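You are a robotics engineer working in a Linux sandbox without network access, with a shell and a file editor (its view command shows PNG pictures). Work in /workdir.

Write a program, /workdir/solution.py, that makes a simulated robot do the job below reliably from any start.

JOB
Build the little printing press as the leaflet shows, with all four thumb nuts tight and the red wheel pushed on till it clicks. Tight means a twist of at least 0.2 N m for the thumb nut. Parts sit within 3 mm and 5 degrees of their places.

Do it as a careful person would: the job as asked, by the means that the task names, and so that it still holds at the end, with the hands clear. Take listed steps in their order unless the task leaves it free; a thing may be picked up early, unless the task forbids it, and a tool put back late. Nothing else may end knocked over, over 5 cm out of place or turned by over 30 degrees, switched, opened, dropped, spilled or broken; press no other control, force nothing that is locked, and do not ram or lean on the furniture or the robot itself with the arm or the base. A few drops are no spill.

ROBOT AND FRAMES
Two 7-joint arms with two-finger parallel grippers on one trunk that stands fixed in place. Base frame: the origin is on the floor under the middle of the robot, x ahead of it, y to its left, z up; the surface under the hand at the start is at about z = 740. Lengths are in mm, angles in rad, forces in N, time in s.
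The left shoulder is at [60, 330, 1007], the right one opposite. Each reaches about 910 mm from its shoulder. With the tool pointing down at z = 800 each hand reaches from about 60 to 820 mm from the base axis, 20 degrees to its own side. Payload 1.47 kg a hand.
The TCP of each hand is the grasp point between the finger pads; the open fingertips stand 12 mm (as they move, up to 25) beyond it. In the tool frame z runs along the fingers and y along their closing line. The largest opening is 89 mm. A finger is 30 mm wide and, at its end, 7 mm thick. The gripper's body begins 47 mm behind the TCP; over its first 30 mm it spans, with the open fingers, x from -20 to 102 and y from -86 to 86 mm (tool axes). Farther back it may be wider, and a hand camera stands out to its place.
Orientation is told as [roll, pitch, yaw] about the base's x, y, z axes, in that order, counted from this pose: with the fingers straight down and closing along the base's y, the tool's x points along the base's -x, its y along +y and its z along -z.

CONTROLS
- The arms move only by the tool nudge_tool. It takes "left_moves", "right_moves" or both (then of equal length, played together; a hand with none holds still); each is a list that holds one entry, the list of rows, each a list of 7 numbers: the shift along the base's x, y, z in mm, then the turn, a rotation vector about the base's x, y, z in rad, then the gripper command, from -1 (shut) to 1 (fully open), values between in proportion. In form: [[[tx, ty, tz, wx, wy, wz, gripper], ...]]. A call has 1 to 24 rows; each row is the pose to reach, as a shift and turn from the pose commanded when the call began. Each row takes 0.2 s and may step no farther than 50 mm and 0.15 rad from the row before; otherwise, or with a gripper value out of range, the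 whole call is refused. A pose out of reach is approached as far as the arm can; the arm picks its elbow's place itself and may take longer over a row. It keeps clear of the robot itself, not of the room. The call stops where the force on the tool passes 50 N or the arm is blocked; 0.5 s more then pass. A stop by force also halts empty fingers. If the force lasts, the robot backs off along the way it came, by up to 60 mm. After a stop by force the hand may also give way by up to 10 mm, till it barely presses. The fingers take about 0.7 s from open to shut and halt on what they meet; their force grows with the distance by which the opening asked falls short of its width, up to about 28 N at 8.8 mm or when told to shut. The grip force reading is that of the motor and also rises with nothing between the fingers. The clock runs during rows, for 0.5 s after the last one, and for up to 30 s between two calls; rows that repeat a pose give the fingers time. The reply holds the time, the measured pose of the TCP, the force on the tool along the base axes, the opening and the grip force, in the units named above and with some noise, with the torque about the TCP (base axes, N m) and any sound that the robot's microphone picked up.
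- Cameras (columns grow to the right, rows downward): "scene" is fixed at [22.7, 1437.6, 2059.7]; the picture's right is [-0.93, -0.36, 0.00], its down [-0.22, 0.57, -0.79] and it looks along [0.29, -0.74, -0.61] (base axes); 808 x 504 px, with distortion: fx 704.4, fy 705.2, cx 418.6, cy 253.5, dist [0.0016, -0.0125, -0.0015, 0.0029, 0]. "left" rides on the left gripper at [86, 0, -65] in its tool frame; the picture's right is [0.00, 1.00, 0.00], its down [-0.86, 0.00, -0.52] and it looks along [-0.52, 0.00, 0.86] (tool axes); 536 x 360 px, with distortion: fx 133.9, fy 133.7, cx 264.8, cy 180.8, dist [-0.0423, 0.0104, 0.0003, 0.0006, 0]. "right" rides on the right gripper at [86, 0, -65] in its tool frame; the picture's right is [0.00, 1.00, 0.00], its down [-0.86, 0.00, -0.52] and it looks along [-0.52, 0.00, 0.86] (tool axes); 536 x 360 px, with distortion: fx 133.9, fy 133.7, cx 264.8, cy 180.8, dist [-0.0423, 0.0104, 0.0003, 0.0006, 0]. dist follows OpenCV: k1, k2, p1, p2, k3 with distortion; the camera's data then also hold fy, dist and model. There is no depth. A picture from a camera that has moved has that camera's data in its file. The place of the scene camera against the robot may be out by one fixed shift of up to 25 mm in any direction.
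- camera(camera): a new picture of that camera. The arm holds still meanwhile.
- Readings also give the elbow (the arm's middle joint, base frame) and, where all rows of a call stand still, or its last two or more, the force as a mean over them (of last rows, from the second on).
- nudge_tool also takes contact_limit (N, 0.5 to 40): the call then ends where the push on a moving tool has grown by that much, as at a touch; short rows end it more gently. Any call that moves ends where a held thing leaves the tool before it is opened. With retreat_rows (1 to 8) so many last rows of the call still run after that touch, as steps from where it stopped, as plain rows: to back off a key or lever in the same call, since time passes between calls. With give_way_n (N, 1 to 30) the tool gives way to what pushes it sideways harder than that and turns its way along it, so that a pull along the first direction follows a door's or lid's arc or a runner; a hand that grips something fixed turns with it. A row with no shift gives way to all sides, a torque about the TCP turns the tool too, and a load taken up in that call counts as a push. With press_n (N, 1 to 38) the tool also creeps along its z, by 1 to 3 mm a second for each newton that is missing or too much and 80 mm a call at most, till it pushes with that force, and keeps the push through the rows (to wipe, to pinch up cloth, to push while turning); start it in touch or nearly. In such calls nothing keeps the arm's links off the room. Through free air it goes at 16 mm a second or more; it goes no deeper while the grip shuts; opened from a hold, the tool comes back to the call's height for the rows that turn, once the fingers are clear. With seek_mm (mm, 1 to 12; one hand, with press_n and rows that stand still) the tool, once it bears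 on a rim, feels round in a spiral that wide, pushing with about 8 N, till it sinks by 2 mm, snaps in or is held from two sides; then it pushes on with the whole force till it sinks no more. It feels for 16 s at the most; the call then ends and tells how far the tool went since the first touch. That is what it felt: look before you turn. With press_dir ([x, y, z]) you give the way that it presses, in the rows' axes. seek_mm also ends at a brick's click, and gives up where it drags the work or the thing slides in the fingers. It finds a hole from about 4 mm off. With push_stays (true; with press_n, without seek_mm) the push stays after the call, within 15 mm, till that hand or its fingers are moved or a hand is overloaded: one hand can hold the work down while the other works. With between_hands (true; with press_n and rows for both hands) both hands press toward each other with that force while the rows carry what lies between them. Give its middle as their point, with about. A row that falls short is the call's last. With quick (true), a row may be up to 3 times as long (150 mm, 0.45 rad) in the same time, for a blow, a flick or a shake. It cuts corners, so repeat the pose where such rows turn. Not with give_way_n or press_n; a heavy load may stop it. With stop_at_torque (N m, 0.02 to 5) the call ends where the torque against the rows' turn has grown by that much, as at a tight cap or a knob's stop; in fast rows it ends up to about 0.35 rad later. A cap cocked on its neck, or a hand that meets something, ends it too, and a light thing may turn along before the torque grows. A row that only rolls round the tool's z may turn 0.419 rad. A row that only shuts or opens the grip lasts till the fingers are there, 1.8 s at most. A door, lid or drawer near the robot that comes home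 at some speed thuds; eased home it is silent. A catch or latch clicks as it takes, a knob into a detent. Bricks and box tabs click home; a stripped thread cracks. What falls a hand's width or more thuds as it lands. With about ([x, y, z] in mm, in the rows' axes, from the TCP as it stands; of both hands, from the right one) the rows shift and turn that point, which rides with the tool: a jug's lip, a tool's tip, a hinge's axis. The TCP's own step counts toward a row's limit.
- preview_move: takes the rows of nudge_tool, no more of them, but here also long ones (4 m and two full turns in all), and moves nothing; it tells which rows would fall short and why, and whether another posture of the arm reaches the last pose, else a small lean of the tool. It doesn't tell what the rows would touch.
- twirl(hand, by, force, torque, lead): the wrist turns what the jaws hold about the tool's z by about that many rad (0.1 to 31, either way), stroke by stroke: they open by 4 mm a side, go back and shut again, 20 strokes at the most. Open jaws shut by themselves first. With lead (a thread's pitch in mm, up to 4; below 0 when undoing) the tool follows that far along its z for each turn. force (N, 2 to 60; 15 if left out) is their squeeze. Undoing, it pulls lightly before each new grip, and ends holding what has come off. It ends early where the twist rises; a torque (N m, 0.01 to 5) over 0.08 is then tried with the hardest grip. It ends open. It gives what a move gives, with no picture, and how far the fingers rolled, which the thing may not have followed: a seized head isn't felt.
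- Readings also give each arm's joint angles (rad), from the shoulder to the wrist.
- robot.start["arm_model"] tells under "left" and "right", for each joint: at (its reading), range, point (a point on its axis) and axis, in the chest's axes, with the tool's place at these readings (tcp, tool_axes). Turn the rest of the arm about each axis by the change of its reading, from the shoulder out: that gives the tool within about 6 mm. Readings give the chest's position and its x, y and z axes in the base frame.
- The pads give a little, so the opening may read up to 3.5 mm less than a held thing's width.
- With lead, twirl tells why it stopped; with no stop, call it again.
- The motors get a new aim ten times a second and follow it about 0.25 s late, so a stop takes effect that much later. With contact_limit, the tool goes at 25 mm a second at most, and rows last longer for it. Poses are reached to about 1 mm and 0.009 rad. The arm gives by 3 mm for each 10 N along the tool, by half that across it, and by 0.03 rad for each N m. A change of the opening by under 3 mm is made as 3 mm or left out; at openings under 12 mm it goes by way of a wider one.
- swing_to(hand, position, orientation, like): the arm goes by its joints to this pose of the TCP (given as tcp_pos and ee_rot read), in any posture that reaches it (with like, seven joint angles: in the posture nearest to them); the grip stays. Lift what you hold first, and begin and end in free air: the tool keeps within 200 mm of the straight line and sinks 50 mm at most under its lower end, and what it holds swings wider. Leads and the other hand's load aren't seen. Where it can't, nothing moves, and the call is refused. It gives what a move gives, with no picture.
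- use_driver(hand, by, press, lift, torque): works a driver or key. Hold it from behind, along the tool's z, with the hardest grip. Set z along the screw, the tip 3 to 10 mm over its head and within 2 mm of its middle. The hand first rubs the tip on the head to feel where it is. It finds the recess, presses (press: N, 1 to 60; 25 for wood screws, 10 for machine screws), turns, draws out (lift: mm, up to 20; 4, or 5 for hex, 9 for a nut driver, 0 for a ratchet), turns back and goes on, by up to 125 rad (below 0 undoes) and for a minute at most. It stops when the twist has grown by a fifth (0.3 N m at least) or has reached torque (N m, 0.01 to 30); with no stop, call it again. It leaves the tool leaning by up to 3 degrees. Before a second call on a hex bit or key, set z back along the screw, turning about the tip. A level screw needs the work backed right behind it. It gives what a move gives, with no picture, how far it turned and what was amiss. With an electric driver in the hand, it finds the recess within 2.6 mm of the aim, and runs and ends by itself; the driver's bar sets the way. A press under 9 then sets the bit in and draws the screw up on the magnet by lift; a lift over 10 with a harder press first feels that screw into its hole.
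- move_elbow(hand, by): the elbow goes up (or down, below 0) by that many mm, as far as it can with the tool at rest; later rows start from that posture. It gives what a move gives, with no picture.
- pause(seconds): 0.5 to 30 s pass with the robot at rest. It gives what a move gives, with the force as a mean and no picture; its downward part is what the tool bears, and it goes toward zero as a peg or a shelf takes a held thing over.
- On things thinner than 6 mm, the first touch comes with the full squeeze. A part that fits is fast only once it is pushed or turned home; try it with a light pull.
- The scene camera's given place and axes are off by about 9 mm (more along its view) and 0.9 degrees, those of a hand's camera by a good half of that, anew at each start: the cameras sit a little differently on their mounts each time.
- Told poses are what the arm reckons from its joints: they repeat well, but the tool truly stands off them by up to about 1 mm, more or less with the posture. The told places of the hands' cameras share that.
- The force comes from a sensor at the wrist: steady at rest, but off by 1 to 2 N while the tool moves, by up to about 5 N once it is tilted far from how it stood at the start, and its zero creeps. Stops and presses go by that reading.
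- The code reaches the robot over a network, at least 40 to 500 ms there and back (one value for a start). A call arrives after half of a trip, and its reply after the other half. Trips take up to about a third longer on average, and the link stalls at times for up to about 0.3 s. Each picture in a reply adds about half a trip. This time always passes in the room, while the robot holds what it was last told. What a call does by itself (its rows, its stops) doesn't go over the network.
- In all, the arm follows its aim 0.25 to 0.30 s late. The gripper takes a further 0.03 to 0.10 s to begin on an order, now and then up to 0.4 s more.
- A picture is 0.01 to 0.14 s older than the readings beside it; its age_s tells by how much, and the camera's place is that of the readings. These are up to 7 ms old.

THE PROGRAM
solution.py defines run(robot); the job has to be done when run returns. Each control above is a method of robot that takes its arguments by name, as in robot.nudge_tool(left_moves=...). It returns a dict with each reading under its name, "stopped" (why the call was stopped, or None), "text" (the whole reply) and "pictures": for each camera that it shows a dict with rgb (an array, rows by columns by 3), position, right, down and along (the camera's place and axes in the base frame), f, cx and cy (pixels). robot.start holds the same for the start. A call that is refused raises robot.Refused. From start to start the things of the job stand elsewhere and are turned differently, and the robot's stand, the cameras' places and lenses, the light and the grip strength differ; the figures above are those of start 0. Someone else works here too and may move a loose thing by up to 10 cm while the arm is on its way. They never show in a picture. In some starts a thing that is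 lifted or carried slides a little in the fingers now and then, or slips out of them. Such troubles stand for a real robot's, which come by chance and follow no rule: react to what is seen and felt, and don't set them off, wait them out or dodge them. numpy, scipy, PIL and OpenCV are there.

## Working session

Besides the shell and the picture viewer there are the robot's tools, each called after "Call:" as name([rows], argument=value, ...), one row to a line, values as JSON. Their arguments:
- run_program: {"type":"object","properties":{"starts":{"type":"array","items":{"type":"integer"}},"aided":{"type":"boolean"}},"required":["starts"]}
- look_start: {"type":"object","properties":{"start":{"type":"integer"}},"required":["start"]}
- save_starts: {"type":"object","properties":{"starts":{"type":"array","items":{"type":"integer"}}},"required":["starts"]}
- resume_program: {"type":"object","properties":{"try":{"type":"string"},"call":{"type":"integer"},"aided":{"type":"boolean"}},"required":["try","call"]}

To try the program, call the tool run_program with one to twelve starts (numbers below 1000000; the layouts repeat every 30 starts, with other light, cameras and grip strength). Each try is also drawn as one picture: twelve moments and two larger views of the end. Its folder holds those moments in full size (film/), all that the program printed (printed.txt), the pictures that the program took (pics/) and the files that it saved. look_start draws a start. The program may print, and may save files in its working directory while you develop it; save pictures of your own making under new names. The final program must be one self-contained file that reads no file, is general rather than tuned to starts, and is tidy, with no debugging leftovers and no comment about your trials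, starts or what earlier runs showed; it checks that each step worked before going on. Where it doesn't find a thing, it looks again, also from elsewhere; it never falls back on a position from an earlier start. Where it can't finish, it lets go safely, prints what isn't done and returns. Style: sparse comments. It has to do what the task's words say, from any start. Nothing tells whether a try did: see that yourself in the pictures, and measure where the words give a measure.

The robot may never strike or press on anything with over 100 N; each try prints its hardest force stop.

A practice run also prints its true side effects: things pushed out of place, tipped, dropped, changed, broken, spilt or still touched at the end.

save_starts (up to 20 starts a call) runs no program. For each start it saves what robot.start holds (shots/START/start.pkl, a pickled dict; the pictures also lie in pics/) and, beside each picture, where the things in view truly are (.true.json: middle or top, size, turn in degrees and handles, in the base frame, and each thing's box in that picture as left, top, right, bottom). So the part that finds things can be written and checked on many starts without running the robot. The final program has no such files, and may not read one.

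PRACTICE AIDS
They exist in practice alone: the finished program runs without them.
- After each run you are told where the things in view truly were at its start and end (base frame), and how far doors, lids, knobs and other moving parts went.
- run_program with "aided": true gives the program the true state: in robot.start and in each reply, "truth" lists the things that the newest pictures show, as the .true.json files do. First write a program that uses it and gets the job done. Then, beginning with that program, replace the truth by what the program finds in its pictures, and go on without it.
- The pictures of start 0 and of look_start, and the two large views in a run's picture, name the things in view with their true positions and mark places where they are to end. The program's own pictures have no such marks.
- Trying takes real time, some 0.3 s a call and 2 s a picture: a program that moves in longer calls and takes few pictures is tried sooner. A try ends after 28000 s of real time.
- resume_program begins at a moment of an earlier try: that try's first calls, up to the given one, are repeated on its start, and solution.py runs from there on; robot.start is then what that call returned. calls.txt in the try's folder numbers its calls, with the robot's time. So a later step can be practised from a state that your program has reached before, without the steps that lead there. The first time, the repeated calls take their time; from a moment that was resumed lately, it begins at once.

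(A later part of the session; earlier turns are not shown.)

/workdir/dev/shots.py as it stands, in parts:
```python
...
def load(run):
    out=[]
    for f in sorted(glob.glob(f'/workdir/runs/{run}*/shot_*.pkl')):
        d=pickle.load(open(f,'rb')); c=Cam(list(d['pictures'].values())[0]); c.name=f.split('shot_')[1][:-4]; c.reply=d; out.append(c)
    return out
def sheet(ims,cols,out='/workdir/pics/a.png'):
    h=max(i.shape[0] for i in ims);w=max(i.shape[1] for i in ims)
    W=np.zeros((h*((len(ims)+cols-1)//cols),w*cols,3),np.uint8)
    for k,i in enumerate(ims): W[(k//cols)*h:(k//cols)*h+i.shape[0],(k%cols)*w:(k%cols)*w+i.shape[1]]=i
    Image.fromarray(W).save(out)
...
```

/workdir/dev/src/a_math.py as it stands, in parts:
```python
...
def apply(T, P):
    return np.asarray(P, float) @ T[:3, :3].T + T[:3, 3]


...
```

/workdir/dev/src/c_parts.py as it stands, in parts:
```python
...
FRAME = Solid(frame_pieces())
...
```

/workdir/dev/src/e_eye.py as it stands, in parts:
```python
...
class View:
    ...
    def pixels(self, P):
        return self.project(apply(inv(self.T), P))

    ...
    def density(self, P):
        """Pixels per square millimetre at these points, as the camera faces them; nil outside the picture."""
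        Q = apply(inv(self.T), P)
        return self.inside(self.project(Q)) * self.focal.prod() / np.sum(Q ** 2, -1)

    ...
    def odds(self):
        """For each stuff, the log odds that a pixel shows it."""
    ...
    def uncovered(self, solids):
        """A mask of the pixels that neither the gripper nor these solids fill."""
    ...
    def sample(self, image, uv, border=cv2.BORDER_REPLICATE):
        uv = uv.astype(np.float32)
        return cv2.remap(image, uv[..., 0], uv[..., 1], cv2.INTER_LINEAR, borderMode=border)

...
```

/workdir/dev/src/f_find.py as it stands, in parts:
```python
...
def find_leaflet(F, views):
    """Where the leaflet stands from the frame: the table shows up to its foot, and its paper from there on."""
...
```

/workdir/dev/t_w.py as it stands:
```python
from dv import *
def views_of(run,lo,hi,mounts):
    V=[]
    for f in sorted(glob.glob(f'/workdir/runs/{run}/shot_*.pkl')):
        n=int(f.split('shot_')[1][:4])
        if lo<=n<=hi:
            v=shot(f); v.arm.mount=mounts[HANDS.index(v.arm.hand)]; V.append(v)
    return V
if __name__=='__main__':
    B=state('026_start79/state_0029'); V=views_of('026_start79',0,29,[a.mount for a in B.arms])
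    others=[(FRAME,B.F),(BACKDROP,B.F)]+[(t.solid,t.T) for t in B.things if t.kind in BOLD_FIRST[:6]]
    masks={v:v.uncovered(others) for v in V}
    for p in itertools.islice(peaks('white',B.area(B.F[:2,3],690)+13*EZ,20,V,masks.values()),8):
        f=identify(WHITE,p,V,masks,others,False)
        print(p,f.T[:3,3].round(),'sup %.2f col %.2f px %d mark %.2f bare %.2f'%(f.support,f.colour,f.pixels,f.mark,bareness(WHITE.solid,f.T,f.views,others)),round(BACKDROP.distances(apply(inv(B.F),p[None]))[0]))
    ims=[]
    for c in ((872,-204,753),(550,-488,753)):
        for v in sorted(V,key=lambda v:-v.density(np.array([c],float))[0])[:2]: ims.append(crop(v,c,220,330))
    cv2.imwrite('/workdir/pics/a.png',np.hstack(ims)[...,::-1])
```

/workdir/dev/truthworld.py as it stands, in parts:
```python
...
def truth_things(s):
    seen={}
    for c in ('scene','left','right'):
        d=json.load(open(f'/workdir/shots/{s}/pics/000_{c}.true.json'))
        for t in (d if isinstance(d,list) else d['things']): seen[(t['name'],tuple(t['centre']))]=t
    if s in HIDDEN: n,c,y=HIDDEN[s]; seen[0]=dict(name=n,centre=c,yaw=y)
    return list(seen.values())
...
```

View /workdir/runs/031_start84/film.png

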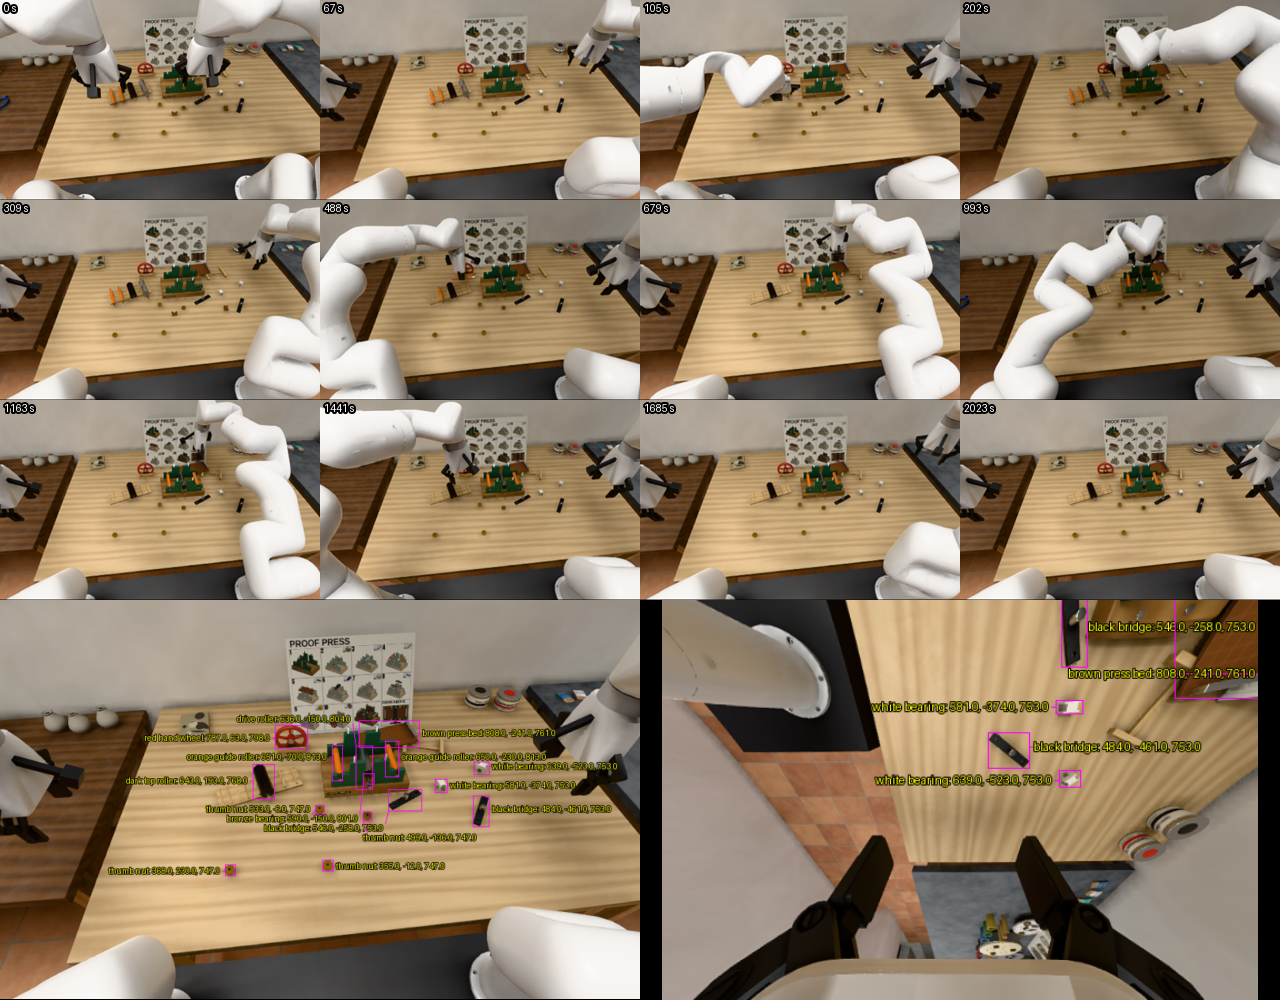

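```bash
cd /workdir/dev; export OMP_NUM_THREADS=1 OPENBLAS_NUM_THREADS=1; cat dv.py | head -60; cat src/c_parts.py; head -6 ../runs/031_start84/log.txt | cut -c1-200; ls ../runs/031_start84/state*; python - <<'E'
from truthworld import *
for s in (24,29):
    print([ (t['name'],t['centre'],t['yaw']) for t in truth_things(s) if 'bed' in t['name']])
E
```

```text
import sys,glob,pickle,time,json
for f in sorted(glob.glob('/workdir/dev/src/*.py')): exec(compile(open(f).read(),f,'exec'))
from shots import sheet,gam
np.set_printoptions(suppress=True,linewidth=200,precision=2)
class FakeRig: pass
def dataset(run):
    rig=FakeRig(); arms={}; views=[]; truth={}
    for f in sorted(glob.glob(f'/workdir/runs/{run}/shot_*.pkl')):
        d=pickle.load(open(f,'rb')); rig.reading=d; h=list(d['pictures'])[0]
        if h not in arms: arms[h]=Arm(rig,h)
        v=View(d['pictures'][h],arms[h]); v.name=f.split('shot_')[1][:-4]; views.append(v)
        for t in d.get('truth',[]): truth[(t['name'],tuple(t['centre']))]=t
    return arms,views,list(truth.values())
def overlay(v,items,size=500,pad=8,others=()):
    E=[v.edges(S,inv(v.T)@T,others) for S,T in items]; uv=np.vstack([e[1] for e in E]); o=np.concatenate([e[4] for e in E])
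    if not len(uv): return np.zeros((10,10,3),np.uint8)
    x0,y0=np.maximum(uv.min(0)-pad,0).astype(int); x1,y1=(uv.max(0)+pad).astype(int)
    sub=(v.rgb[y0:y1,x0:x1]*255).astype(np.uint8); z=size/max(sub.shape[:2])
    im=gam(cv2.resize(sub,None,fx=z,fy=z,interpolation=cv2.INTER_CUBIC))
    for p,a in zip(uv,o): cv2.circle(im,tuple(np.round(((p-[x0,y0]+.5)*z-.5)*16).astype(int).tolist()),14,(255,0,0) if a else (0,255,255),-1,cv2.LINE_AA,4)
    return im[::-1,::-1].copy()
NAMES={'bronze bearing':'bronze bearing','drive roller':'drive roller','orange guide roller':'guide roller','brown press bed':'bed','dark top roller':'top roller','white bearing':'white bearing','black bridge':'bridge','thumb nut':'thumb nut','red hand wheel':'wheel'}
KIND={k.name:k for k in KINDS}; SOL={k.name:k.solid for k in KINDS}
def true_pose(t):
    k=NAMES[t['name']]; S=SOL[k]; R=rot(EZ*np.radians(t['yaw']+90))
    return k,pose(np.array(t['centre'])-R@S.middle,R)
def crop(v,c,size,n=520,g=0.7,items=(),others=()):
    eye=v.T[:3,3]; d=unit(np.array(c,float)-eye); ex=-v.T[:3,0]; ex=unit(ex-d*(ex@d)); ey=np.cross(d,ex)
    a=np.linspace(-size/2,size/2,n); P=np.array(c)+a[None,:,None]*ex+a[:,None,None]*ey
    uv=v.project(apply(inv(v.T),P)).astype(np.float32)
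    im=gam((np.clip(cv2.remap(v.rgb,uv[...,0],uv[...,1],cv2.INTER_CUBIC),0,1)*255).astype(np.uint8),g)
    for S,T in items:
        e=v.edges(S,inv(v.T)@T,others); r=apply(T,e[0])-eye; r=r/(r@d)[:,None]*np.linalg.norm(np.array(c)-eye)
        for p,o in zip(np.c_[r@ex,r@ey]/size*(n-1)+(n-1)/2,e[4]): cv2.circle(im,tuple(np.round(p*16).astype(int).tolist()),14,(255,0,0) if o else (0,255,255),-1,cv2.LINE_AA,4)
    return im
def shot(f):
    f=glob.glob(f if f.startswith('/') else f'/workdir/runs/{f}*')[0]
    d=pickle.load(open(f,'rb')); rig=FakeRig(); rig.reading=d; h=list(d['pictures'])[0]; a=Arm(rig,h); a.mount=d['mount']
    v=View(d['pictures'][h],a); v.d=d; v.name=f.split('shot_')[1][:-4]; return v
def scene(f):
    """A Builder as it stood at a saved shot, and the view."""
    f=glob.glob(f'/workdir/runs/{f}*')[0]; d=pickle.load(open(f,'rb'))
    bot=FakeRig(); bot.start=d; bot.Refused=KeyError; B=Builder(bot); B.leaflet=d.get('leaflet',flat(210,-60,0)); B.F=d['F']; h=list(d['pictures'])[0]
    for n,T,seat in d['things']: t=Thing(KIND[n],T); t.seat=seat; B.things.append(t)
    a=B.arms[HANDS.index(h)]; a.mount=d['mount']
    if d.get('load'):
        n,hold,w=d['load']; c=B.loose(KIND[n]); a.load=t=c[d.get('index',0)]; t.hold,t.width=hold,w
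    v=View(d['pictures'][h],a); v.d=d; return B,a,v
def state(f,reading=None):
    d=pickle.load(open(sorted(glob.glob(f'/workdir/runs/{f}*'))[0],'rb')); bot=FakeRig(); bot.start=d.get('reading',reading); bot.Refused=KeyError; B=Builder(bot); B.leaflet=d.get('leaflet',flat(210,-60,0)); B.F=d['F']
    for n,T,seat in d['things']: t=Thing(KIND[n],T); t.seat=seat; B.things.append(t)
    B.rests=[(KIND[n].rest,T) for n,T in d['rests']]; B.slots=[(KIND[n],T) for n,T in d['slots']]; B.open=[(KIND[n],s) for n,s in d['open']]
    for a,m,g in zip(B.arms,d['mounts'],d['asked']): a.mount=m; a.asked=g
    B.busy=d['busy'] and B.arms[HANDS.index(d['busy'])]
    return B


# ---------------------------------------------------------------- the gripper and the kit

def fingertip(gap):
    return np.sqrt(55 ** 2 - (gap / 2 - 9) ** 2) - 29.9


@functools.lru_cache(None)
def gripper(gap):
    g, t = gap / 2, fingertip(gap)
    pieces = [prism([(-20, -47), (30, -47), (38, -90), (38, -170), (-38, -170), (-38, -104)], 1, -50, 50, "hand"),
              box((-55, -30), (-18, 18), (-113, -79), "hand"),
              rod(48, 2, -280, -165, "hand", sides=8)]
    swing = np.arcsin((g - 9) / 55)
    joint, elbow = (vec(35 + r * np.sin(swing + a), r * np.cos(swing + a) - 89) for r, a in ((55, 0), (50, 0.42)))
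    links = [(g + 5, t - 44), joint + (1, 7), elbow + (3, 7), elbow + (7.5, 1), elbow + (7, -5), (45, -100), (14, -76)]
    links = cv2.convexHull(np.float32(links))[:, 0]
    finger = np.array([(g, t), (g + 7, t), (g + 17, t - 30), (g + 18, t - 44), (g, t - 44)])
    for s in (-1, 1):
        pieces += [prism(finger * (s, 1), 0, -15.3, 15.3, "hand"), prism(links * (s, 1), 0, -15, 15, "hand"),
                   box((-7, 7), (s * g, s * (g + 13.5)), (t - 30, t - 6.6), "hand")]
    camera = [box((76, 110), (-16, 16), (-98, -55), "hand"),
              prism([(30, -110), (80, -78), (92, -95), (30, -130)], 1, -14, 14, "hand")]
    return Solid(pieces + camera, 4.0), Solid(pieces[:1] + pieces[3:], 50.0)


def frame_pieces():
    half = [[(10.4, 50), (54, 50), (54, 128), (13.4, 128), (10.4, 123)],
            [(53, 50), (75.6, 50), (75.6, 84), (72.6, 88), (53, 88)],
            [(74, 50), (86, 50), (86, 69), (74, 69)],
            [(84.4, 50), (104, 50), (104, 88), (87.4, 88), (84.4, 84)]]
    pieces = [box((-72, 72), (-125, 125), (0, 39), "wood")]
    for x in (-60, 60):
        pieces.append(box((x - 6, x + 6), (-104, 104), (38, 51), "green"))
        for s in (-1, 1):
            pieces += [prism(np.array(o) * (s, 1), 0, x - 6, x + 6, "green") for o in half]
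            pieces.append(rod(3, 2, 127, 151, "steel", (x, s * 42), 12))
    return pieces


def bearing_pieces(floor, leg, stuff):
    """An H in plan; `leg` is the outline of one side of its U, without the flanges' outer edge."""
    half, top = leg[0][0], leg[-1][1]
    pieces = [box((-9.4, 9.4), (-half, half), floor, stuff)]
    for s in (-1, 1):
        pieces.append(prism(np.array(leg + [(10, top), (10, 0)]) * (s, 1), 0, -6.4, 6.4, stuff))
        for x in ((-9.4, -6.4), (6.4, 9.4)):
            pieces.append(prism(np.array(leg + [(15, top), (15, 0)]) * (s, 1), 0, *x, stuff))
    return pieces


def roller_pieces(radius, length, stuff, thick, end=-70.5):
    return [rod(thick, 0, end, 70.5, "steel", sides=12), rod(radius, 0, -length, length, stuff, sides=32)]


def wheel_pieces():
    a = np.arange(31) * np.pi / 15
    u = np.c_[np.cos(a), np.sin(a)]
    pieces = [rod(11.5, 0, -9, 11.5, "red"), rod(9.3, 0, -11, -8, "cap", sides=16)]
    return pieces + [prism([p * 43, p * 52, q * 52, q * 43], 0, -5.6, 5.6, "red") for p, q in zip(u, u[1:])]


FRAME = Solid(frame_pieces())
LEAFLET = Solid([prism([(-6, 0), (190, 0), (190, 340), (86, 340)], 1, -235, 235, "paper")], 12.0)
STORES = Solid([box((255, 445), (-720, -460), (0, 120), "tins"), box((185, 345), (440, 620), (0, 20), "paper")], 12.0)
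RACK = Solid([box((-41, 41), (-45, 45), (0, 11), "wood")], 5.0)
BED_REST = Solid([box((-66, 66), (-50, 50), (0, 16), "wood")], 5.0)
WHEEL_REST = Solid([box((-23, 23), (-46, 46), (0, 30), "wood")], 5.0)


ALL_ROUND = range(-180, 180, 5)
ROUGH = 2.0


class Kind:
    """How a sort of part looks, lies, may be pinched and goes into the frame.

    It comes to its seat against `way`, from `rise` off; it may be let go up to `drop` before it gets there,
    and is then still `short` of home. `play` holds the one or two axes along which it may have to be felt in."""

    def __init__(self, name, pieces, stuff, seats, rise, play, pinches, spin=None, flips=True, way=EZ, drop=2, short=0,
                 rest=None, shelf=0, tips=(), knob=None):
        self.name, self.solid, self.stuff, self.seats, self.rise = name, Solid(pieces), stuff, seats, rise
        self.spin, self.flips, self.way, self.drop, self.short, self.knob = spin, flips, way, drop, short, knob
        self.rest, self.shelf, self.lies = rest, shelf, np.array([rot(np.radians(tip)) for tip in [(0, 0, 0), *tips]])
        self.width = min((self.solid.high - self.solid.low)[:2])
        spins = [np.eye(3)] if spin is None else [rot(spin * a) for a in np.radians(range(0, 360, 6))]
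        self.turns = np.array([pose(R=rot(EZ * a) @ R) for a in (0, np.pi)[:1 + flips] for R in spins])
        if len(play) == 1:
            self.rub = np.interp(np.arange(20), (0, 5, 15, 19), (0, 1, -1, 0))[:, None] * play[0]
        else:
            share = np.sqrt(np.arange(44) / 43)[:, None]
            self.rub = share * (np.cos(19 * share) * play[0] + np.sin(19 * share) * play[1])
        self.holds, self.widths, self.penalties = map(np.array, zip(*itertools.chain(*pinches)))

    @functools.lru_cache(None)
    def fits(self, g):
        """Whether the part clears the hand in this grasp, but for the pads."""
        G, hand = self.holds[g], gripper(round(self.widths[g] + 4))[0]
        return min(hand.distance(apply(inv(G), self.solid.probes), 1), self.solid.distance(apply(G, hand.probes), 1)) > 0.1

    def lying(self, R, shelf=0):
        return pose(vec(0, 0, TABLE + shelf - (self.solid.corners @ R[2]).min()) - R @ self.solid.middle * (1, 1, 0), R)

    def like(self, T, other):
        """Of the poses that look the same as T, the nearest to the other."""
        return max(T @ self.turns, key=lambda M: np.sum(M[:3, :3] * other[:3, :3]))

    def toppled(self, T):
        """T turned the shortest way into one in which the part can lie."""
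        ups = (self.lies @ self.turns[:, None, :3, :3])[..., 2, :].reshape(-1, 3)
        up = T[:3, :3] @ ups[(ups @ T[2, :3]).argmax()]
        return nudged(T, np.r_[0, 0, 0, unit(np.cross(up, EZ)) * np.arccos(min(up[2], 1))], self.solid.middle)


def pinch(centre, close, width, sinks, angles=range(-60, 61, 5), aside=0, corners=(), penalty=0):
    """Grasps that close on a part along `close`, lean about that line and sink past `centre`.

    Leaning fingers may also stand aside by one of `corners`, so that their low corner is at the part."""
    for angle, (rank, sink), corner in itertools.product(np.radians(angles), enumerate(sinks), (0, *corners)):
        z = rot(close * angle) @ (EX if close[2] else -EZ)
        x = np.cross(close, z)
        if not corner or 0.1 < abs(x[2]) < 0.85:
            tcp = centre + (aside - corner * np.sign(x[2] * z[2])) * x + (sink - fingertip(width)) * z
            for sign in (1, -1):
                yield pose(tcp, np.c_[sign * x, sign * close, z]), width, penalty + 0.05 * rank + 0.03 * corner


def level(degrees):
    return rot(EZ * np.radians(degrees)) @ EX


def bearing_pinches(z):
    return [pinch((0, 0, z), EX, 18.7, (4, 2, 0, -2, -4), ALL_ROUND),
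            pinch((0, 0, z), EY, 30, (6, 4, 1), ALL_ROUND, corners=[9], penalty=0.5)] \
        + [pinch((0, 0, z), level(a), 34.5, (4, 1), corners=[5], penalty=ROUGH) for a in (44, 58, 72, 108, 122, 136)]


def roller(name, radius, pieces, stuff, seats, rise, flips=True, more=()):
    pinches = [pinch((0, 0, 0), EY, 2 * radius, (0.3 * radius + 0.8, 0.25 * radius), corners=[8]), *more]
    return Kind(name, pieces, stuff, seats, rise, [EX], pinches, EX, flips, rest=RACK, shelf=8)


TIPPED = [(0, 90, 0), (90, 0, 0), (180, 0, 0)]
BRONZE = Kind("bronze bearing", bearing_pieces((0, 7.7), [(5.1, 0), (5.1, 16.3), (8.2, 20)], "bronze"), "bronze",
              [(60, 0, 51), (-60, 0, 51)], 83, [EX], bearing_pinches(10), drop=66, tips=TIPPED)
DRIVE = roller("drive roller", 18, roller_pieces(18, 49.5, "steel", 5, -99) + [rod(9, 0, -79, -73, "steel", sides=12)],
               "steel", [(0, 0, 64)], 86, flips=False)
GUIDE = roller("guide roller", 9, roller_pieces(9, 52.3, "orange", 4), "orange", [(0, 80, 73), (0, -80, 73)], 28,
               more=[pinch((44, 0, 0), EY, 18, (7, 4), range(30, 61, 5), corners=[10], penalty=2 * ROUGH)])
BED = Kind("bed", [box((-53, 53), (-110, 110), (0, 6), "brown")]
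           + [box((-40, 40), (y - 5.7, y + 5.7), (6, 22), "steel") for y in (-104, 104)], "brown",
           [(0, 0, 82)], 78, [EX], [pinch((0, 104, 14), EY, 12, (5.5, 3.5, 1.5, -1))], rest=BED_REST, shelf=16)
TOP = roller("top roller", 20, roller_pieces(20, 49.5, "rubber", 4.6), "rubber", [(0, 0, 108)], 45)
WHITE = Kind("white bearing", bearing_pieces((13.2, 26), [(5.6, 0), (5.6, 26)], "white"), "white",
             [(60, 0, 100), (-60, 0, 100)], 34, [EX], bearing_pinches(18), drop=22, tips=TIPPED, knob=(0, 0, 26))
BRIDGE = Kind("bridge", [box((-10, 10), (-54, 54), (0, 8), "black"), rod(6.6, 2, 7, 25.7, "steel", sides=16)]
              + [rod(4.1, 2, 7, 8.02, "hole", (0, y), 12) for y in (-42, 42)], "black",
              [(60, 0, 128), (-60, 0, 128)], 29, [EX, EY],
              [pinch((0, 0, 4), EX, 20, (1, 0, -1), ALL_ROUND, corners=[10]), pinch((0, 0, 17), EY, 13.4, (6, 3), penalty=0.7),
               pinch((0, 0, 20), EY, 13.4, (3, 1.5, 0), corners=[-3, -5], penalty=ROUGH),
               pinch((0, 26, 4), EZ, 8, (8, 5), ALL_ROUND, penalty=2 * ROUGH)]
              + [pinch((0, 0, 17), level(a), 13.4, (5, 2), corners=[8], penalty=ROUGH) for a in range(0, 180, 15)],
              drop=8, tips=[(0, 90, 0), (0, 101, 0), (159, 0, 0)])
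NUT = Kind("thumb nut", [rod(12.3, 2, 5, 15, "yellow"), rod(7.5, 2, 0, 6, "yellow"), rod(3.1, 2, -0.02, 15.02, "hole", sides=12)],
           "yellow", [(x, y, 136) for x in (60, -60) for y in (42, -42)], 15, [EX, EY],
           [pinch((0, 0, 10), EY, 24.8, (7, 5, 3, 1), ALL_ROUND, corners=[8, 13])], EZ, False, short=6, tips=[(0, 44, 0), (0, 90, 0), (180, 0, 0)])
WHEEL = Kind("wheel", wheel_pieces(), "red", [(-90, 0, 64)], 24, [EY, EZ],
             [pinch((-4, 0, -0.7), EY, 22.6, (0,), range(-80, -24, 5), 15),
              pinch((-4, 0, -0.7), EY, 22.6, (0,), range(-20, -9, 5), 15, penalty=0.6),
              pinch((4, 0, -0.7), EY, 22.6, (0,), range(25, 81, 5), -15, penalty=ROUGH),
              pinch((0, 0, 47.5), EX, 11.2, (7, 4), range(-20, 21, 5), penalty=0.5)], EX, False, -EX, drop=8, short=3,
             rest=WHEEL_REST, shelf=6, tips=[(0, a, 0) for a in (90, -90, 66, -66)], knob=(-5.6, 0, 0))
KINDS = (BRONZE, DRIVE, GUIDE, BED, TOP, WHITE, BRIDGE, NUT, WHEEL)
BOLD_FIRST = (WHEEL, BED, TOP, GUIDE, DRIVE, BRIDGE, WHITE, NUT, BRONZE)


class Thing:
    def __init__(self, kind, T):
        self.kind, self.solid, self.T = kind, kind.solid, T
        self.seat = self.hold = self.width = self.origin = None

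    @property
    def middle(self):
        return apply(self.T, self.solid.middle)
   0      0 survey
   1      3   swing left
   2      5   swing right
  16     32   swing left
  27     50   F [ 649.83 -149.53  740.  ] -0.06 [ 110. -420.] 15 things ['white bearing']
  27     50 search
../runs/031_start84/state_0027.pkl
../runs/031_start84/state_0141.pkl
../runs/031_start84/state_0160.pkl
../runs/031_start84/state_0184.pkl
../runs/031_start84/state_0200.pkl
../runs/031_start84/state_0219.pkl
../runs/031_start84/state_0237.pkl
../runs/031_start84/state_0951.pkl
[('brown press bed', [794.0, -246.0, 761.0], -87.0)]
[('brown press bed', [774.0, -212.0, 761.0], -104.0)]
```

```bash
cd /workdir/dev; cat src/f_find.py; cat t_leaf4.py; grep -H " F \[" ../runs/03*/log.txt ../runs/02[6-9]*/log.txt | cut -c1-140
```

```text
# ---------------------------------------------------------------- finding things

def likeness(S, T, views, others):
    """The mean odds of the right colours over what should show of S at T, and how many pixels that is."""
    aims = S.low + (S.high - S.low) * (np.arange(500)[:, None] * vec(0.8192, 0.6710, 0.5497) % 1)
    total = count = 1e-6
    for view in views:
        eye = apply(inv(T), view.T[:3, 3])
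        rays = unit(aims - eye)
        reach, piece, _ = S.cast(eye, rays)
        P, stuff = apply(T, eye + rays[piece >= 0] * reach[piece >= 0, None]), S.stuff[piece[piece >= 0]]
        area = np.abs(unit(S.middle - eye)) @ ((S.high - S.low).prod() / (S.high - S.low))
        weight = view.density(P) * ~view.hidden(P, others) * area / len(aims)
        for name in view.odds.keys() & set(stuff):
            i = stuff == name
            total += view.sample(view.odds[name], view.pixels(P[None, i]))[0] @ weight[i]
            count += weight[i].sum()
    return total / count, count


def match(S, poses, views, masks, reach, step):
    """That one of the poses, shifted along the table by up to `reach`, whose silhouettes cover the best colours."""
    centre = apply(poses[0], S.middle)
    n, m = int(1.5 * S.radius / step) + 1, int(reach / step)
    line = np.arange(-n - m, n + m + 1) * step
    grid = centre + np.stack(np.meshgrid(line, line, [0], indexing="ij"), -1)[:, :, 0]
    stuffs = sorted(views[0].odds.keys() & set(S.stuff))
    ends = np.cumsum([2 * rings.shape[1] for rings, _ in S.pieces])[:-1]
    scores = np.zeros((len(poses), 2 * m + 1, 2 * m + 1))
    for view, mask in zip(views, masks):
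        eye, uv = view.T[:3, 3], view.pixels(grid)
        maps = [view.sample(view.odds[stuff] * mask, uv, cv2.BORDER_CONSTANT) for stuff in stuffs]
        weight = (eye[2] - centre[2]) / np.linalg.norm(eye - centre) ** 2
        for score, T in zip(scores, poses):
            P = apply(T, S.corners)
            P = eye + (P - eye) * (eye[2] - centre[2]) / np.maximum(eye[2] - P[:, 2:], 10)
            canvas = np.zeros((2 * n + 1,) * 2, np.uint8)
            for points, stuff in zip(np.split((P - centre)[:, 1::-1] / step + n, ends), S.stuff):
                paint(canvas, points, stuffs.index(stuff) + 1 if stuff in stuffs else 0)
            for k, image in enumerate(maps):
                score += weight * cv2.matchTemplate(image, np.float32(canvas == k + 1), cv2.TM_CCORR)
    k, i, j = np.unravel_index(scores.argmax(), scores.shape)
    return shifted(poses[k], vec(i - m, j - m, 0) * step)


def best_views(S, T, views, others, most=6):
    P = apply(T, S.probes[::len(S.probes) // 25])
    worth = [np.sum(view.density(P) * ~view.hidden(P, others)) for view in views]
    return [views[k] for k in np.argsort(worth)[::-1][:most] if worth[k] > 0.1 * max(worth)]


def turned(S, T, angles):
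    return [nudged(T, vec(0, 0, 0, 0, 0, a), S.middle) for a in angles]


def locate(S, poses, views, masks, reach):
    """A coarse match, then a finer one about it."""
    step = max(S.radius / 18, 1.5)
    T = match(S, poses, views, masks, reach, step)
    return match(S, turned(S, T, np.radians([0, -8, -4, 4, 8])), views, masks, 2 * step, step / 2)


def peaks(stuff, grid, size, views, masks):
    """Places on this grid where the pictures agree on a colour, the likeliest first."""
    total, seen = 0.0, 0.0
    for view, mask in zip(views, masks):
        uv, weight = view.pixels(grid), np.sqrt(view.density(grid))
        total += weight * view.sample(view.odds[stuff] * mask, uv)
        seen += weight * view.sample(mask, uv)
    score = cv2.GaussianBlur(total / (seen + 0.25 * np.sqrt(len(views))), (0, 0), size / 12)
    while score.max() > 0.15:
        place = grid.reshape(-1, 3)[score.argmax()]
        score[np.linalg.norm(grid - place, axis=2) < 1.3 * size] = 0
        yield place


def bareness(S, T, views, others):
    """What share of the table round about S looks bare."""
    a = np.arange(24) * np.pi / 12
    u, P = np.c_[np.cos(a), np.sin(a), 0 * a], apply(T, S.corners)
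    ring = np.vstack([P[(P @ u.T).argmax(0)] + u * d for d in (7, 16)]) * (1, 1, 0) + TABLE * EZ
    bare = count = 1e-6
    for view in views:
        weight = view.density(ring) * ~view.hidden(ring, [(S, T), *others])
        bare += weight @ (view.sample(view.odds["table"], view.pixels(ring[None]))[0] > 0)
        count += weight.sum()
    return bare / count


def find_frame(views):
    masks = [view.uncovered([]) for view in views]
    for x, y, _ in itertools.islice(peaks("green", table_grid(3.0, TABLE + 70), 120, views, masks), 4):
        F = locate(FRAME, turned(FRAME, flat(x, y, TABLE), np.radians(range(-80, 90, 10))), views, masks, 90)
        colour, pixels = likeness(FRAME, F, views, [])
        if colour > 1.3 and pixels > 1000:
            return F
    return None


def find_leaflet(F, views):
    """Where the leaflet stands from the frame: the table shows up to its foot, and its paper from there on."""
    grid, table, paper, seen = apply(F, table_grid(3.0, 0, (110, 290), (-420, 300))), 0.0, 0.0, 1e-9
    for view in views:
        uv = view.pixels(grid)
        weight = view.density(grid) * view.sample(view.uncovered([(FRAME, F)]), uv)
        table, seen = table + weight * view.sample(view.odds["table"], uv), seen + weight
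        paper += weight * view.sample(view.odds["white"], uv)
    foot = np.cumsum(np.median((table / seen)[:, 73:180], 1)).argmax()
    middle = np.convolve((paper / seen)[foot:foot + 8].mean(0), np.ones(143), "same").argmax()
    return flat(110 + 3 * foot, 3 * middle - 420, 0)


def rested(kind, T):
    """T put level on the table or on the part's rest, where it is nearly so."""
    for R, shelf in itertools.product(kind.lies, (kind.shelf, 0)):
        lean = np.cross(T[:3, :3] @ R[2], EZ)
        even = nudged(T, np.r_[0, 0, 0, lean], kind.solid.middle)
        even[2, 3] = kind.lying(R, shelf)[2, 3]
        if T[2, :3] @ R[2] > np.cos(0.06) and abs(even[2, 3] - T[2, 3]) < 4:
            return even
    return T


class Find:
    """A part fitted to the pictures. Its mark is well above nil if it is really there; its score ranks it among rivals."""

    def __init__(self, kind, T, views, others, doubt=1.0):
        S, self.views = kind.solid, best_views(kind.solid, T, views, others)
        sway = doubt * (0.01 + kind.shelf / 160)
        sigma = [4, 4, doubt * (1 + kind.shelf / 3), sway, sway, 0.1]
        T, _, _ = settle(S, T, self.views, sigma, (7, 4, 3, 2)[kind is not BED:], others)
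        self.T, self.support, _ = settle(S, rested(kind, T), self.views, [2, 2, 0.3, 0.003, 0.003, 0.03], (2, 1.5), others)
        self.colour, self.pixels = likeness(S, self.T, self.views, others)
        self.score = self.support + 0.2 * self.colour
        self.mark = min(self.support - 0.2, self.score - 0.55, self.pixels / 40 - 1)


def identify(kind, place, views, masks, others, tipped):
    """The best fit of a part near this place, however it is turned; with `tipped`, however it lies."""
    S, finds = kind.solid, []
    for k, R in enumerate(kind.lies if tipped else kind.lies[:1]):
        T = shifted(kind.lying(R, kind.shelf * (k == 0)), place * (1, 1, 0))
        near = best_views(S, T, views, others)
        span = 1 if kind is NUT and abs(R[2, 2]) > 0.9 else 180
        for flip in (0, 180)[:1 + (span > 1 and (k > 0 or not kind.flips))] if near else ():
            yaws = np.radians(np.arange(0, span, 12) + flip - 84)
            rough = locate(S, turned(S, T, yaws), near, [masks[view] for view in near], max(0.8 * S.radius, 14))
            finds.append(Find(kind, rough, views, others))
            finds[-1].score -= 0.02 * (k > 0 or flip > 0)
    finds.sort(key=lambda find: -find.score)
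    for find in finds[:2] if tipped and len(views) > 1 else ():
        leaning = Find(kind, find.T, views, others, 25 if kind.rest is None else 2)
        leaning.score -= 0.06
        if clearance([(S, leaning.T)], others, 4, 0) < 4 or bareness(S, leaning.T, leaning.views, others) < 0.7:
            finds.append(leaning)
    return max(finds, key=lambda find: find.score, default=None)


def discover(kind, wanted, views, others, grid, tipped):
    """The likeliest parts of this kind over this grid."""
    S, found, others = kind.solid, [], list(others)
    masks = {view: view.uncovered(others) for view in views}
    height = kind.lying(np.eye(3), kind.shelf)[2, 3] + S.middle[2] - TABLE
    grid = grid + EZ * (min(height, 30) if tipped else height)

    def vacant(p, margin):
        return all(B.distance(apply(inv(TB), p[None]), 20) > margin and np.linalg.norm(apply(TB, B.middle) - p) > 12
                   for B, TB in others)

    places = (p for p in peaks(kind.stuff, grid, max(kind.width, 20), views, masks.values()) if vacant(p, 4))
    for place in itertools.islice(places, wanted + 4):
        find = identify(kind, place, views, masks, others, tipped)
        if find:
            find.mark -= max(0, 0.6 - bareness(S, find.T, find.views, others))
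            if find.mark > 0.08 and vacant(apply(find.T, S.middle), 0):
                found.append(find)
                others.append((S, find.T))
                masks.update({view: mask * view.uncovered([(S, find.T)]) for view, mask in masks.items()})
        if sum(find.mark > 0.28 for find in found) >= wanted:
            break
    return sorted(found, key=lambda find: -find.mark)[:wanted]
from t_w import *
import os
ims=[];seen=set()
for run in sorted(glob.glob('/workdir/runs/02[126]_*'))[::-1]:
    run=os.path.basename(run); lay=int(run[9:])%30
    if lay in seen: continue
    st=sorted(glob.glob(f'/workdir/runs/{run}/state_*'))
    if not st: continue
    seen.add(lay); n=int(st[0][-8:-4]); d=pickle.load(open(st[0],'rb'))
    V=views_of(run,0,n,d['mounts']); F=d['F']; dep,yc=find_leaflet(F,V)[:2,3]
    xs=np.arange(330,60,-2.); ys=np.arange(420,-620,-2.)
    G=apply(F,np.stack(np.meshgrid(xs,ys,[0],indexing='ij'),-1)[:,:,0]); st=[]
    for v in V:
        uv=v.pixels(G); w=v.density(G)*v.sample(v.uncovered([(FRAME,F)]),uv); st.append((w,v.sample(v.rgb,uv)))
    im=sum(w[...,None]**2*i for w,i in st)/(sum(w**2 for w,i in st)[...,None]+1e-9); im=gam((np.clip(im,0,1)*255).astype(np.uint8),0.8)
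    for y in (yc-235,yc+235): cv2.line(im,(int((420-y)/2),0),(int((420-y)/2),135),(255,0,0),1)
    cv2.line(im,(0,int((330-dep)/2)),(520,int((330-dep)/2)),(0,0,255),1)
    cv2.putText(im,f'{lay} {np.degrees(heading(F)):.0f} {F[0,3]:.0f} {F[1,3]:.0f}',(2,130),0,0.5,(0,0,255),1); ims.append(im)
sheet(ims,3,'/workdir/pics/a.png')
../runs/031_start71/log.txt:  27     52   F [ 649.7  -100.64  739.96] -0.05 [ 194. -114.] 16 things []
../runs/031_start79/log.txt:  29     52   F [700.55 -48.37 739.98] 0.07 [ 170. -120.] 16 things []
../runs/031_start80/log.txt:  27     45   F [650.21 -99.5  740.01] 0.05 [227. -60.] 16 things []
../runs/031_start83/log.txt:  29     52   F [649.27 -49.47 739.98] -0.08 [221. -21.] 16 things []
../runs/031_start84/log.txt:  27     50   F [ 649.83 -149.53  740.  ] -0.06 [ 110. -420.] 15 things ['white bearing']
../runs/031_start86/log.txt:  27     54   F [ 649.88 -150.16  739.95] -0.02 [227.  42.] 16 things []
../runs/031_start87/log.txt:  27     54   F [650.15 -99.61 739.96] 0.1 [218. -18.] 16 things []
../runs/031_start89/log.txt:  29     47   F [650.36 -50.11 739.97] -0.02 [221. -18.] 16 things []
../runs/026_start63/log.txt:  27     60   F [650.31 -99.26 740.03] -0.01 16 things []
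../runs/026_start65/log.txt:  27     47   F [ 649.84 -150.44  740.06] -0.04 16 things []
../runs/026_start68/log.txt:  27     47   F [ 649.56 -149.33  739.95] 0.02 16 things []
../runs/026_start70/log.txt:  29     49   F [ 650.01 -199.98  740.  ] -0.0 16 things []
../runs/026_start74/log.txt:  29     53   F [650.01  -0.54 739.98] -0.07 16 things []
../runs/026_start79/log.txt:  29     51   F [700.53 -48.44 739.95] 0.04 16 things []
../runs/026_start81/log.txt:  27     52   F [ 650.02 -100.36  739.97] -0.03 16 things []
../runs/026_start85/log.txt:  29     54   F [649.76  -0.03 739.9 ] -0.06 16 things []
../runs/027_start64/log.txt:  29     50   F [650.17   0.39 739.94] -0.03 [215. -15.] 16 things []
../runs/027_start67/log.txt:  27     51   F [650.49 -99.97 740.02] -0.09 [206. -96.] 16 things []
../runs/027_start71/log.txt:  27     52   F [ 649.95 -100.59  739.95] -0.13 [ 194. -114.] 16 things []
../runs/027_start73/log.txt:  29     51   F [650.37  -0.19 740.05] -0.02 [206. -93.] 16 things []
../runs/027_start75/log.txt:  27     51   F [650.82 -99.45 739.96] -0.07 [185. -96.] 16 things []
../runs/027_start76/log.txt:  25     46   F [649.69  98.77 740.02] -0.09 [206.  21.] 16 things []
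../runs/027_start77/log.txt:  27     45   F [649.7 -50.3 740. ] -0.01 [212.   9.] 16 things []
../runs/027_start79/log.txt:  29     51   F [700.5  -48.45 739.98] 0.04 [ 170. -120.] 16 things []
../runs/028_start79/log.txt: 282    631   N 10 turn 36 err [-0.3  0.4  0.  -0.1 -0.2  0. ] gap 33.5 F [-0.3 -0.3  0.2] M [ 0.04 -0.06  0.01]
../runs/028_start79/log.txt: 284    634   N 10 turn 0 err [0.2 0.2 0.  0.  0.3 0.1] gap 33.5 F [-0.4 -0.4  0.2] M [ 0.05 -0.07  0.02] False 
../runs/028_start79/log.txt: 286    636   N 1 turn 0 err [ 0.  -0.5  0.  -0.   0.  -0.1] gap 24.8 F [ 0.2 -1.6  0.2] M [ 0.04 -0.08 -0.01] F
../runs/028_start79/log.txt: 288    639   N 10 turn -80 err [-0.3 -1.  -0.2 -0.2  0.1 -0.2] gap 24.8 F [-1.  -2.6 -0.2] M [ 0.05 -0.01 -0.02
../runs/028_start79/log.txt: 290    643   N 14 turn 80 err [ 0.3 -0.5 -0.7  0.1 -0.1 -0.1] gap 24.8 F [ 1.  -2.8  0.2] M [-0.03 -0.09 -0.01]
../runs/028_start79/log.txt: 292    646   N 10 turn -80 err [-0.5 -0.3 -0.7  0.1  0.2  0.1] gap 24.5 F [ 0.4 -3.9 -0.5] M [-0.02  0.02 -0.02
../runs/028_start79/log.txt: 294    650   N 13 turn 80 err [ 0.5 -0.3  2.   0.2  0.  -0.2] gap 23.2 F [ 1.2 -3.   0. ] M [ 0.01 -0.11 -0.03]
../runs/028_start79/log.txt: 296    653   N 10 turn -80 err [-0.1 -1.4  1.9 -0.2 -0.1  0.2] gap 23.2 F [ 1.4 -4.8  2.4] M [-0.11  0.1  -0.03
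../runs/028_start79/log.txt: 298    658   N 13 turn 80 err [-0.4 -0.4 -2.8 -0.4  0.2 -0.1] gap 23.9 F [ 1.5 -5.1  0.1] M [ 0.06 -0.11  0.  ]
../runs/028_start79/log.txt: 300    661   N 10 turn -80 err [-0.7  0.1 -2.8 -0.1 -0.   0. ] gap 23.2 F [ 4.4 -5.9 -2.9] M [-0.02  0.19 -0.02
../runs/028_start79/log.txt: 302    666   N 13 turn 80 err [ 1.5 -0.1  4.4  0.3 -0.1 -0.1] gap 24.8 F [ 0.9 -4.8  0.2] M [-0.06 -0.12 -0.03]
../runs/028_start79/log.txt: 304    669   N 10 turn -80 err [-0.5  0.   4.5 -0.4 -0.3  0.3] gap 23.2 F [-0.9 -4.5  5.4] M [-0.12  0.09 -0.06
../runs/028_start79/log.txt: 306    674   N 13 turn 79 err [-0.2 -0.1 -5.9 -0.5  0.8 -0.7] gap 23.2 F [ 1.  -5.4  0.1] M [-0.02 -0.04 -0.04]
../runs/028_start79/log.txt: 308    677   N 10 turn -79 err [-0.5 -0.2 -6.3 -0.1 -0.   0.4] gap 23.2 F [ 5.5 -7.7 -5.5] M [ 0.05  0.09 -0.01
../runs/028_start79/log.txt: 310    682   N 13 turn 79 err [-0.   1.3 10.9  0.2 -0.  -0.2] gap 0.0 F [-2.8 -2.9  4.7] M [0.01 0.   0.02] Fal
../runs/028_start79/log.txt: 312    684   N 1 turn 0 err [-0.2  0.2  0.  -0.1 -0.   0.1] gap 32.9 F [-0.3 -0.5  0.2] M [ 0.08 -0.05  0.02] F
../runs/028_start79/log.txt: 314    686   N 4 turn 0 err [ 1.2  3.  -4.8  0.   0.  -0. ] gap 32.9 F [-0.1 -0.6  0. ] M [ 0.08 -0.05  0.03] F
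../runs/028_start79/log.txt: 317    688   N 3 turn 0 err [ 0.1 -0.4  0.7  0.2 -0.  -0.2] gap 32.9 F [-0.3 -0.6  0.2] M [ 0.08 -0.06  0.03] F
../runs/028_start79/log.txt: 319    691   N 10 turn 1 err [-0.1  0.2 -0.7  0.2 -0.   0.4] gap 32.9 F [-0.4 -0.6  0. ] M [ 0.08 -0.08  0.02] 
../runs/028_start79/log.txt: 321    692   N 1 turn 0 err [ 0.1 -0.7  0.  -0.1 -0.  -0.2] gap 24.5 F [ 0.4 -2.8  0.2] M [ 0.03 -0.07 -0.01] F
../runs/028_start79/log.txt: 323    695   N 10 turn -80 err [-0.2 -1.  -0.8  0.   0.1  0.1] gap 24.5 F [ 1.2 -3.5 -0.4] M [-0.02 -0.02 -0.03
../runs/028_start79/log.txt: 325    700   N 13 turn 80 err [ 0.3 -0.3  0.8 -0.2  0.1 -0.1] gap 24.8 F [ 1.1 -3.2  0.2] M [ 0.02 -0.1  -0.01]
../runs/028_start79/log.txt: 327    703   N 10 turn -80 err [-0.4 -0.8  0.7 -0.4 -0.3 -0.1] gap 24.8 F [ 3.6 -5.6 -0.4] M [-0.09  0.04  0.01
../runs/028_start79/log.txt: 329    708   N 14 turn 80 err [ 0.4  0.  -0.5  0.   0.4 -0.1] gap 24.5 F [ 2.7 -4.8  0.2] M [ 0.02 -0.11 -0.02]
../runs/028_start79/log.txt: 331    711   N 10 turn -80 err [-0.7  0.5 -0.7 -0.2 -0.1 -0.1] gap 23.2 F [ 1.5 -4.4 -0.2] M [-0.11  0.1  -0.05
../runs/028_start79/log.txt: 333    716   N 14 turn 80 err [-0.1 -0.4  1.  -0.4  0.4  0. ] gap 23.2 F [-0.5 -3.5  0.1] M [ 0.03 -0.02  0.01]
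../runs/028_start79/log.txt: 335    719   N 10 turn -80 err [-0.6 -0.5  0.4 -0.4 -0.4 -0.1] gap 23.2 F [ 2.4 -5.5  0.5] M [-0.12  0.12 -0.02
../runs/028_start79/log.txt: 337    724   N 14 turn 80 err [ 1.2 -0.2 -0.4 -0.5  0.4  0.1] gap 24.8 F [ 2.  -4.9  0.1] M [ 0.01 -0.06 -0.01]
../runs/028_start79/log.txt: 339    727   N 10 turn -80 err [-1.2  0.6 -0.8 -0.2 -0.2  0.5] gap 23.2 F [ 1.9 -5.  -0.4] M [-0.05  0.06 -0.04
../runs/028_start79/log.txt: 341    732   N 13 turn 79 err [ 0.8  0.   0.9 -0.2  0.3 -0.4] gap 23.9 F [ 1.  -4.4  0. ] M [ 0.01 -0.09  0.  ]
../runs/028_start79/log.txt: 343    735   N 10 turn -79 err [-0.8 -0.2  0.5 -0.6 -0.5  0.1] gap 23.2 F [ 1.8 -5.   0.8] M [-0.01  0.11 -0.02
../runs/028_start79/log.txt: 345    740   N 13 turn 80 err [ 0.9 -0.2 -0.5 -0.3  0.3  0. ] gap 24.5 F [ 1.4 -4.8  0.3] M [ 0.02 -0.08  0.  ]
../runs/028_start79/log.txt: 347    743   N 10 turn -80 err [-0.6 -0.1 -0.4 -0.2 -0.2 -0. ] gap 23.2 F [ 1.9 -4.7 -0.4] M [-0.05  0.07 -0.01
../runs/028_start79/log.txt: 349    748   N 14 turn 80 err [ 0.3 -0.3  0.2 -0.1  0.3 -0.3] gap 23.9 F [ 1.1 -4.6  0.3] M [ 0.03 -0.09  0.  ]
../runs/028_start79/log.txt: 351    751   N 10 turn -80 err [-0.8  0.1 -0.2 -0.2 -0.1  0.2] gap 23.2 F [ 1.8 -5.4 -0.3] M [-0.06  0.13 -0.02
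```

```bash
cd /workdir/dev; export OMP_NUM_THREADS=1 OPENBLAS_NUM_THREADS=1; grep -n "def views_of" -A10 t_w.py; cat > t_leaf5.py <<'E'
from t_w import *
ims=[]
for run in sys.argv[1:]:
    st=sorted(glob.glob(f'/workdir/runs/{run}/state_*')); n=int(st[0][-8:-4]); d=pickle.load(open(st[0],'rb'))
    V=views_of(run,0,n,d['mounts']); F=d['F']; dep,yc=find_leaflet(F,V)[:2,3]; print(run,dep,yc)
    xs=np.arange(330,60,-2.); ys=np.arange(420,-620,-2.)
    G=apply(F,np.stack(np.meshgrid(xs,ys,[0],indexing='ij'),-1)[:,:,0]); st=[]
    for v in V:
        uv=v.pixels(G); w=v.density(G)*v.sample(v.uncovered([(FRAME,F)]),uv); st.append((w,v.sample(v.rgb,uv),v.sample(v.odds['table'],uv),v.sample(v.odds['white'],uv)))
    im=sum(s[0][...,None]**2*s[1] for s in st)/(sum(s[0]**2 for s in st)[...,None]+1e-9); im=gam((np.clip(im,0,1)*255).astype(np.uint8),0.8); ims.append(im)
    for k in (2,3):
        m=sum(s[0]*s[k] for s in st)/(sum(s[0] for s in st)+1e-9); ims.append(np.repeat(np.clip(128+40*m,0,255).astype(np.uint8)[...,None],3,2))
sheet(ims,3,'/workdir/pics/a.png')
E
python t_leaf5.py 031_start84 031_start89 031_start79 031_start71
```

```text
2:def views_of(run,lo,hi,mounts):
3-    V=[]
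4-    for f in sorted(glob.glob(f'/workdir/runs/{run}/shot_*.pkl')):
5-        n=int(f.split('shot_')[1][:4])
6-        if lo<=n<=hi:
7-            v=shot(f); v.arm.mount=mounts[HANDS.index(v.arm.hand)]; V.append(v)
8-    return V
9-if __name__=='__main__':
10-    B=state('026_start79/state_0029'); V=views_of('026_start79',0,29,[a.mount for a in B.arms])
11-    others=[(FRAME,B.F),(BACKDROP,B.F)]+[(t.solid,t.T) for t in B.things if t.kind in BOLD_FIRST[:6]]
12-    masks={v:v.uncovered(others) for v in V}
031_start84 110.0 -420.0
031_start89 221.0 -18.0
031_start79 170.0 -120.0
031_start71 194.0 -114.0
```

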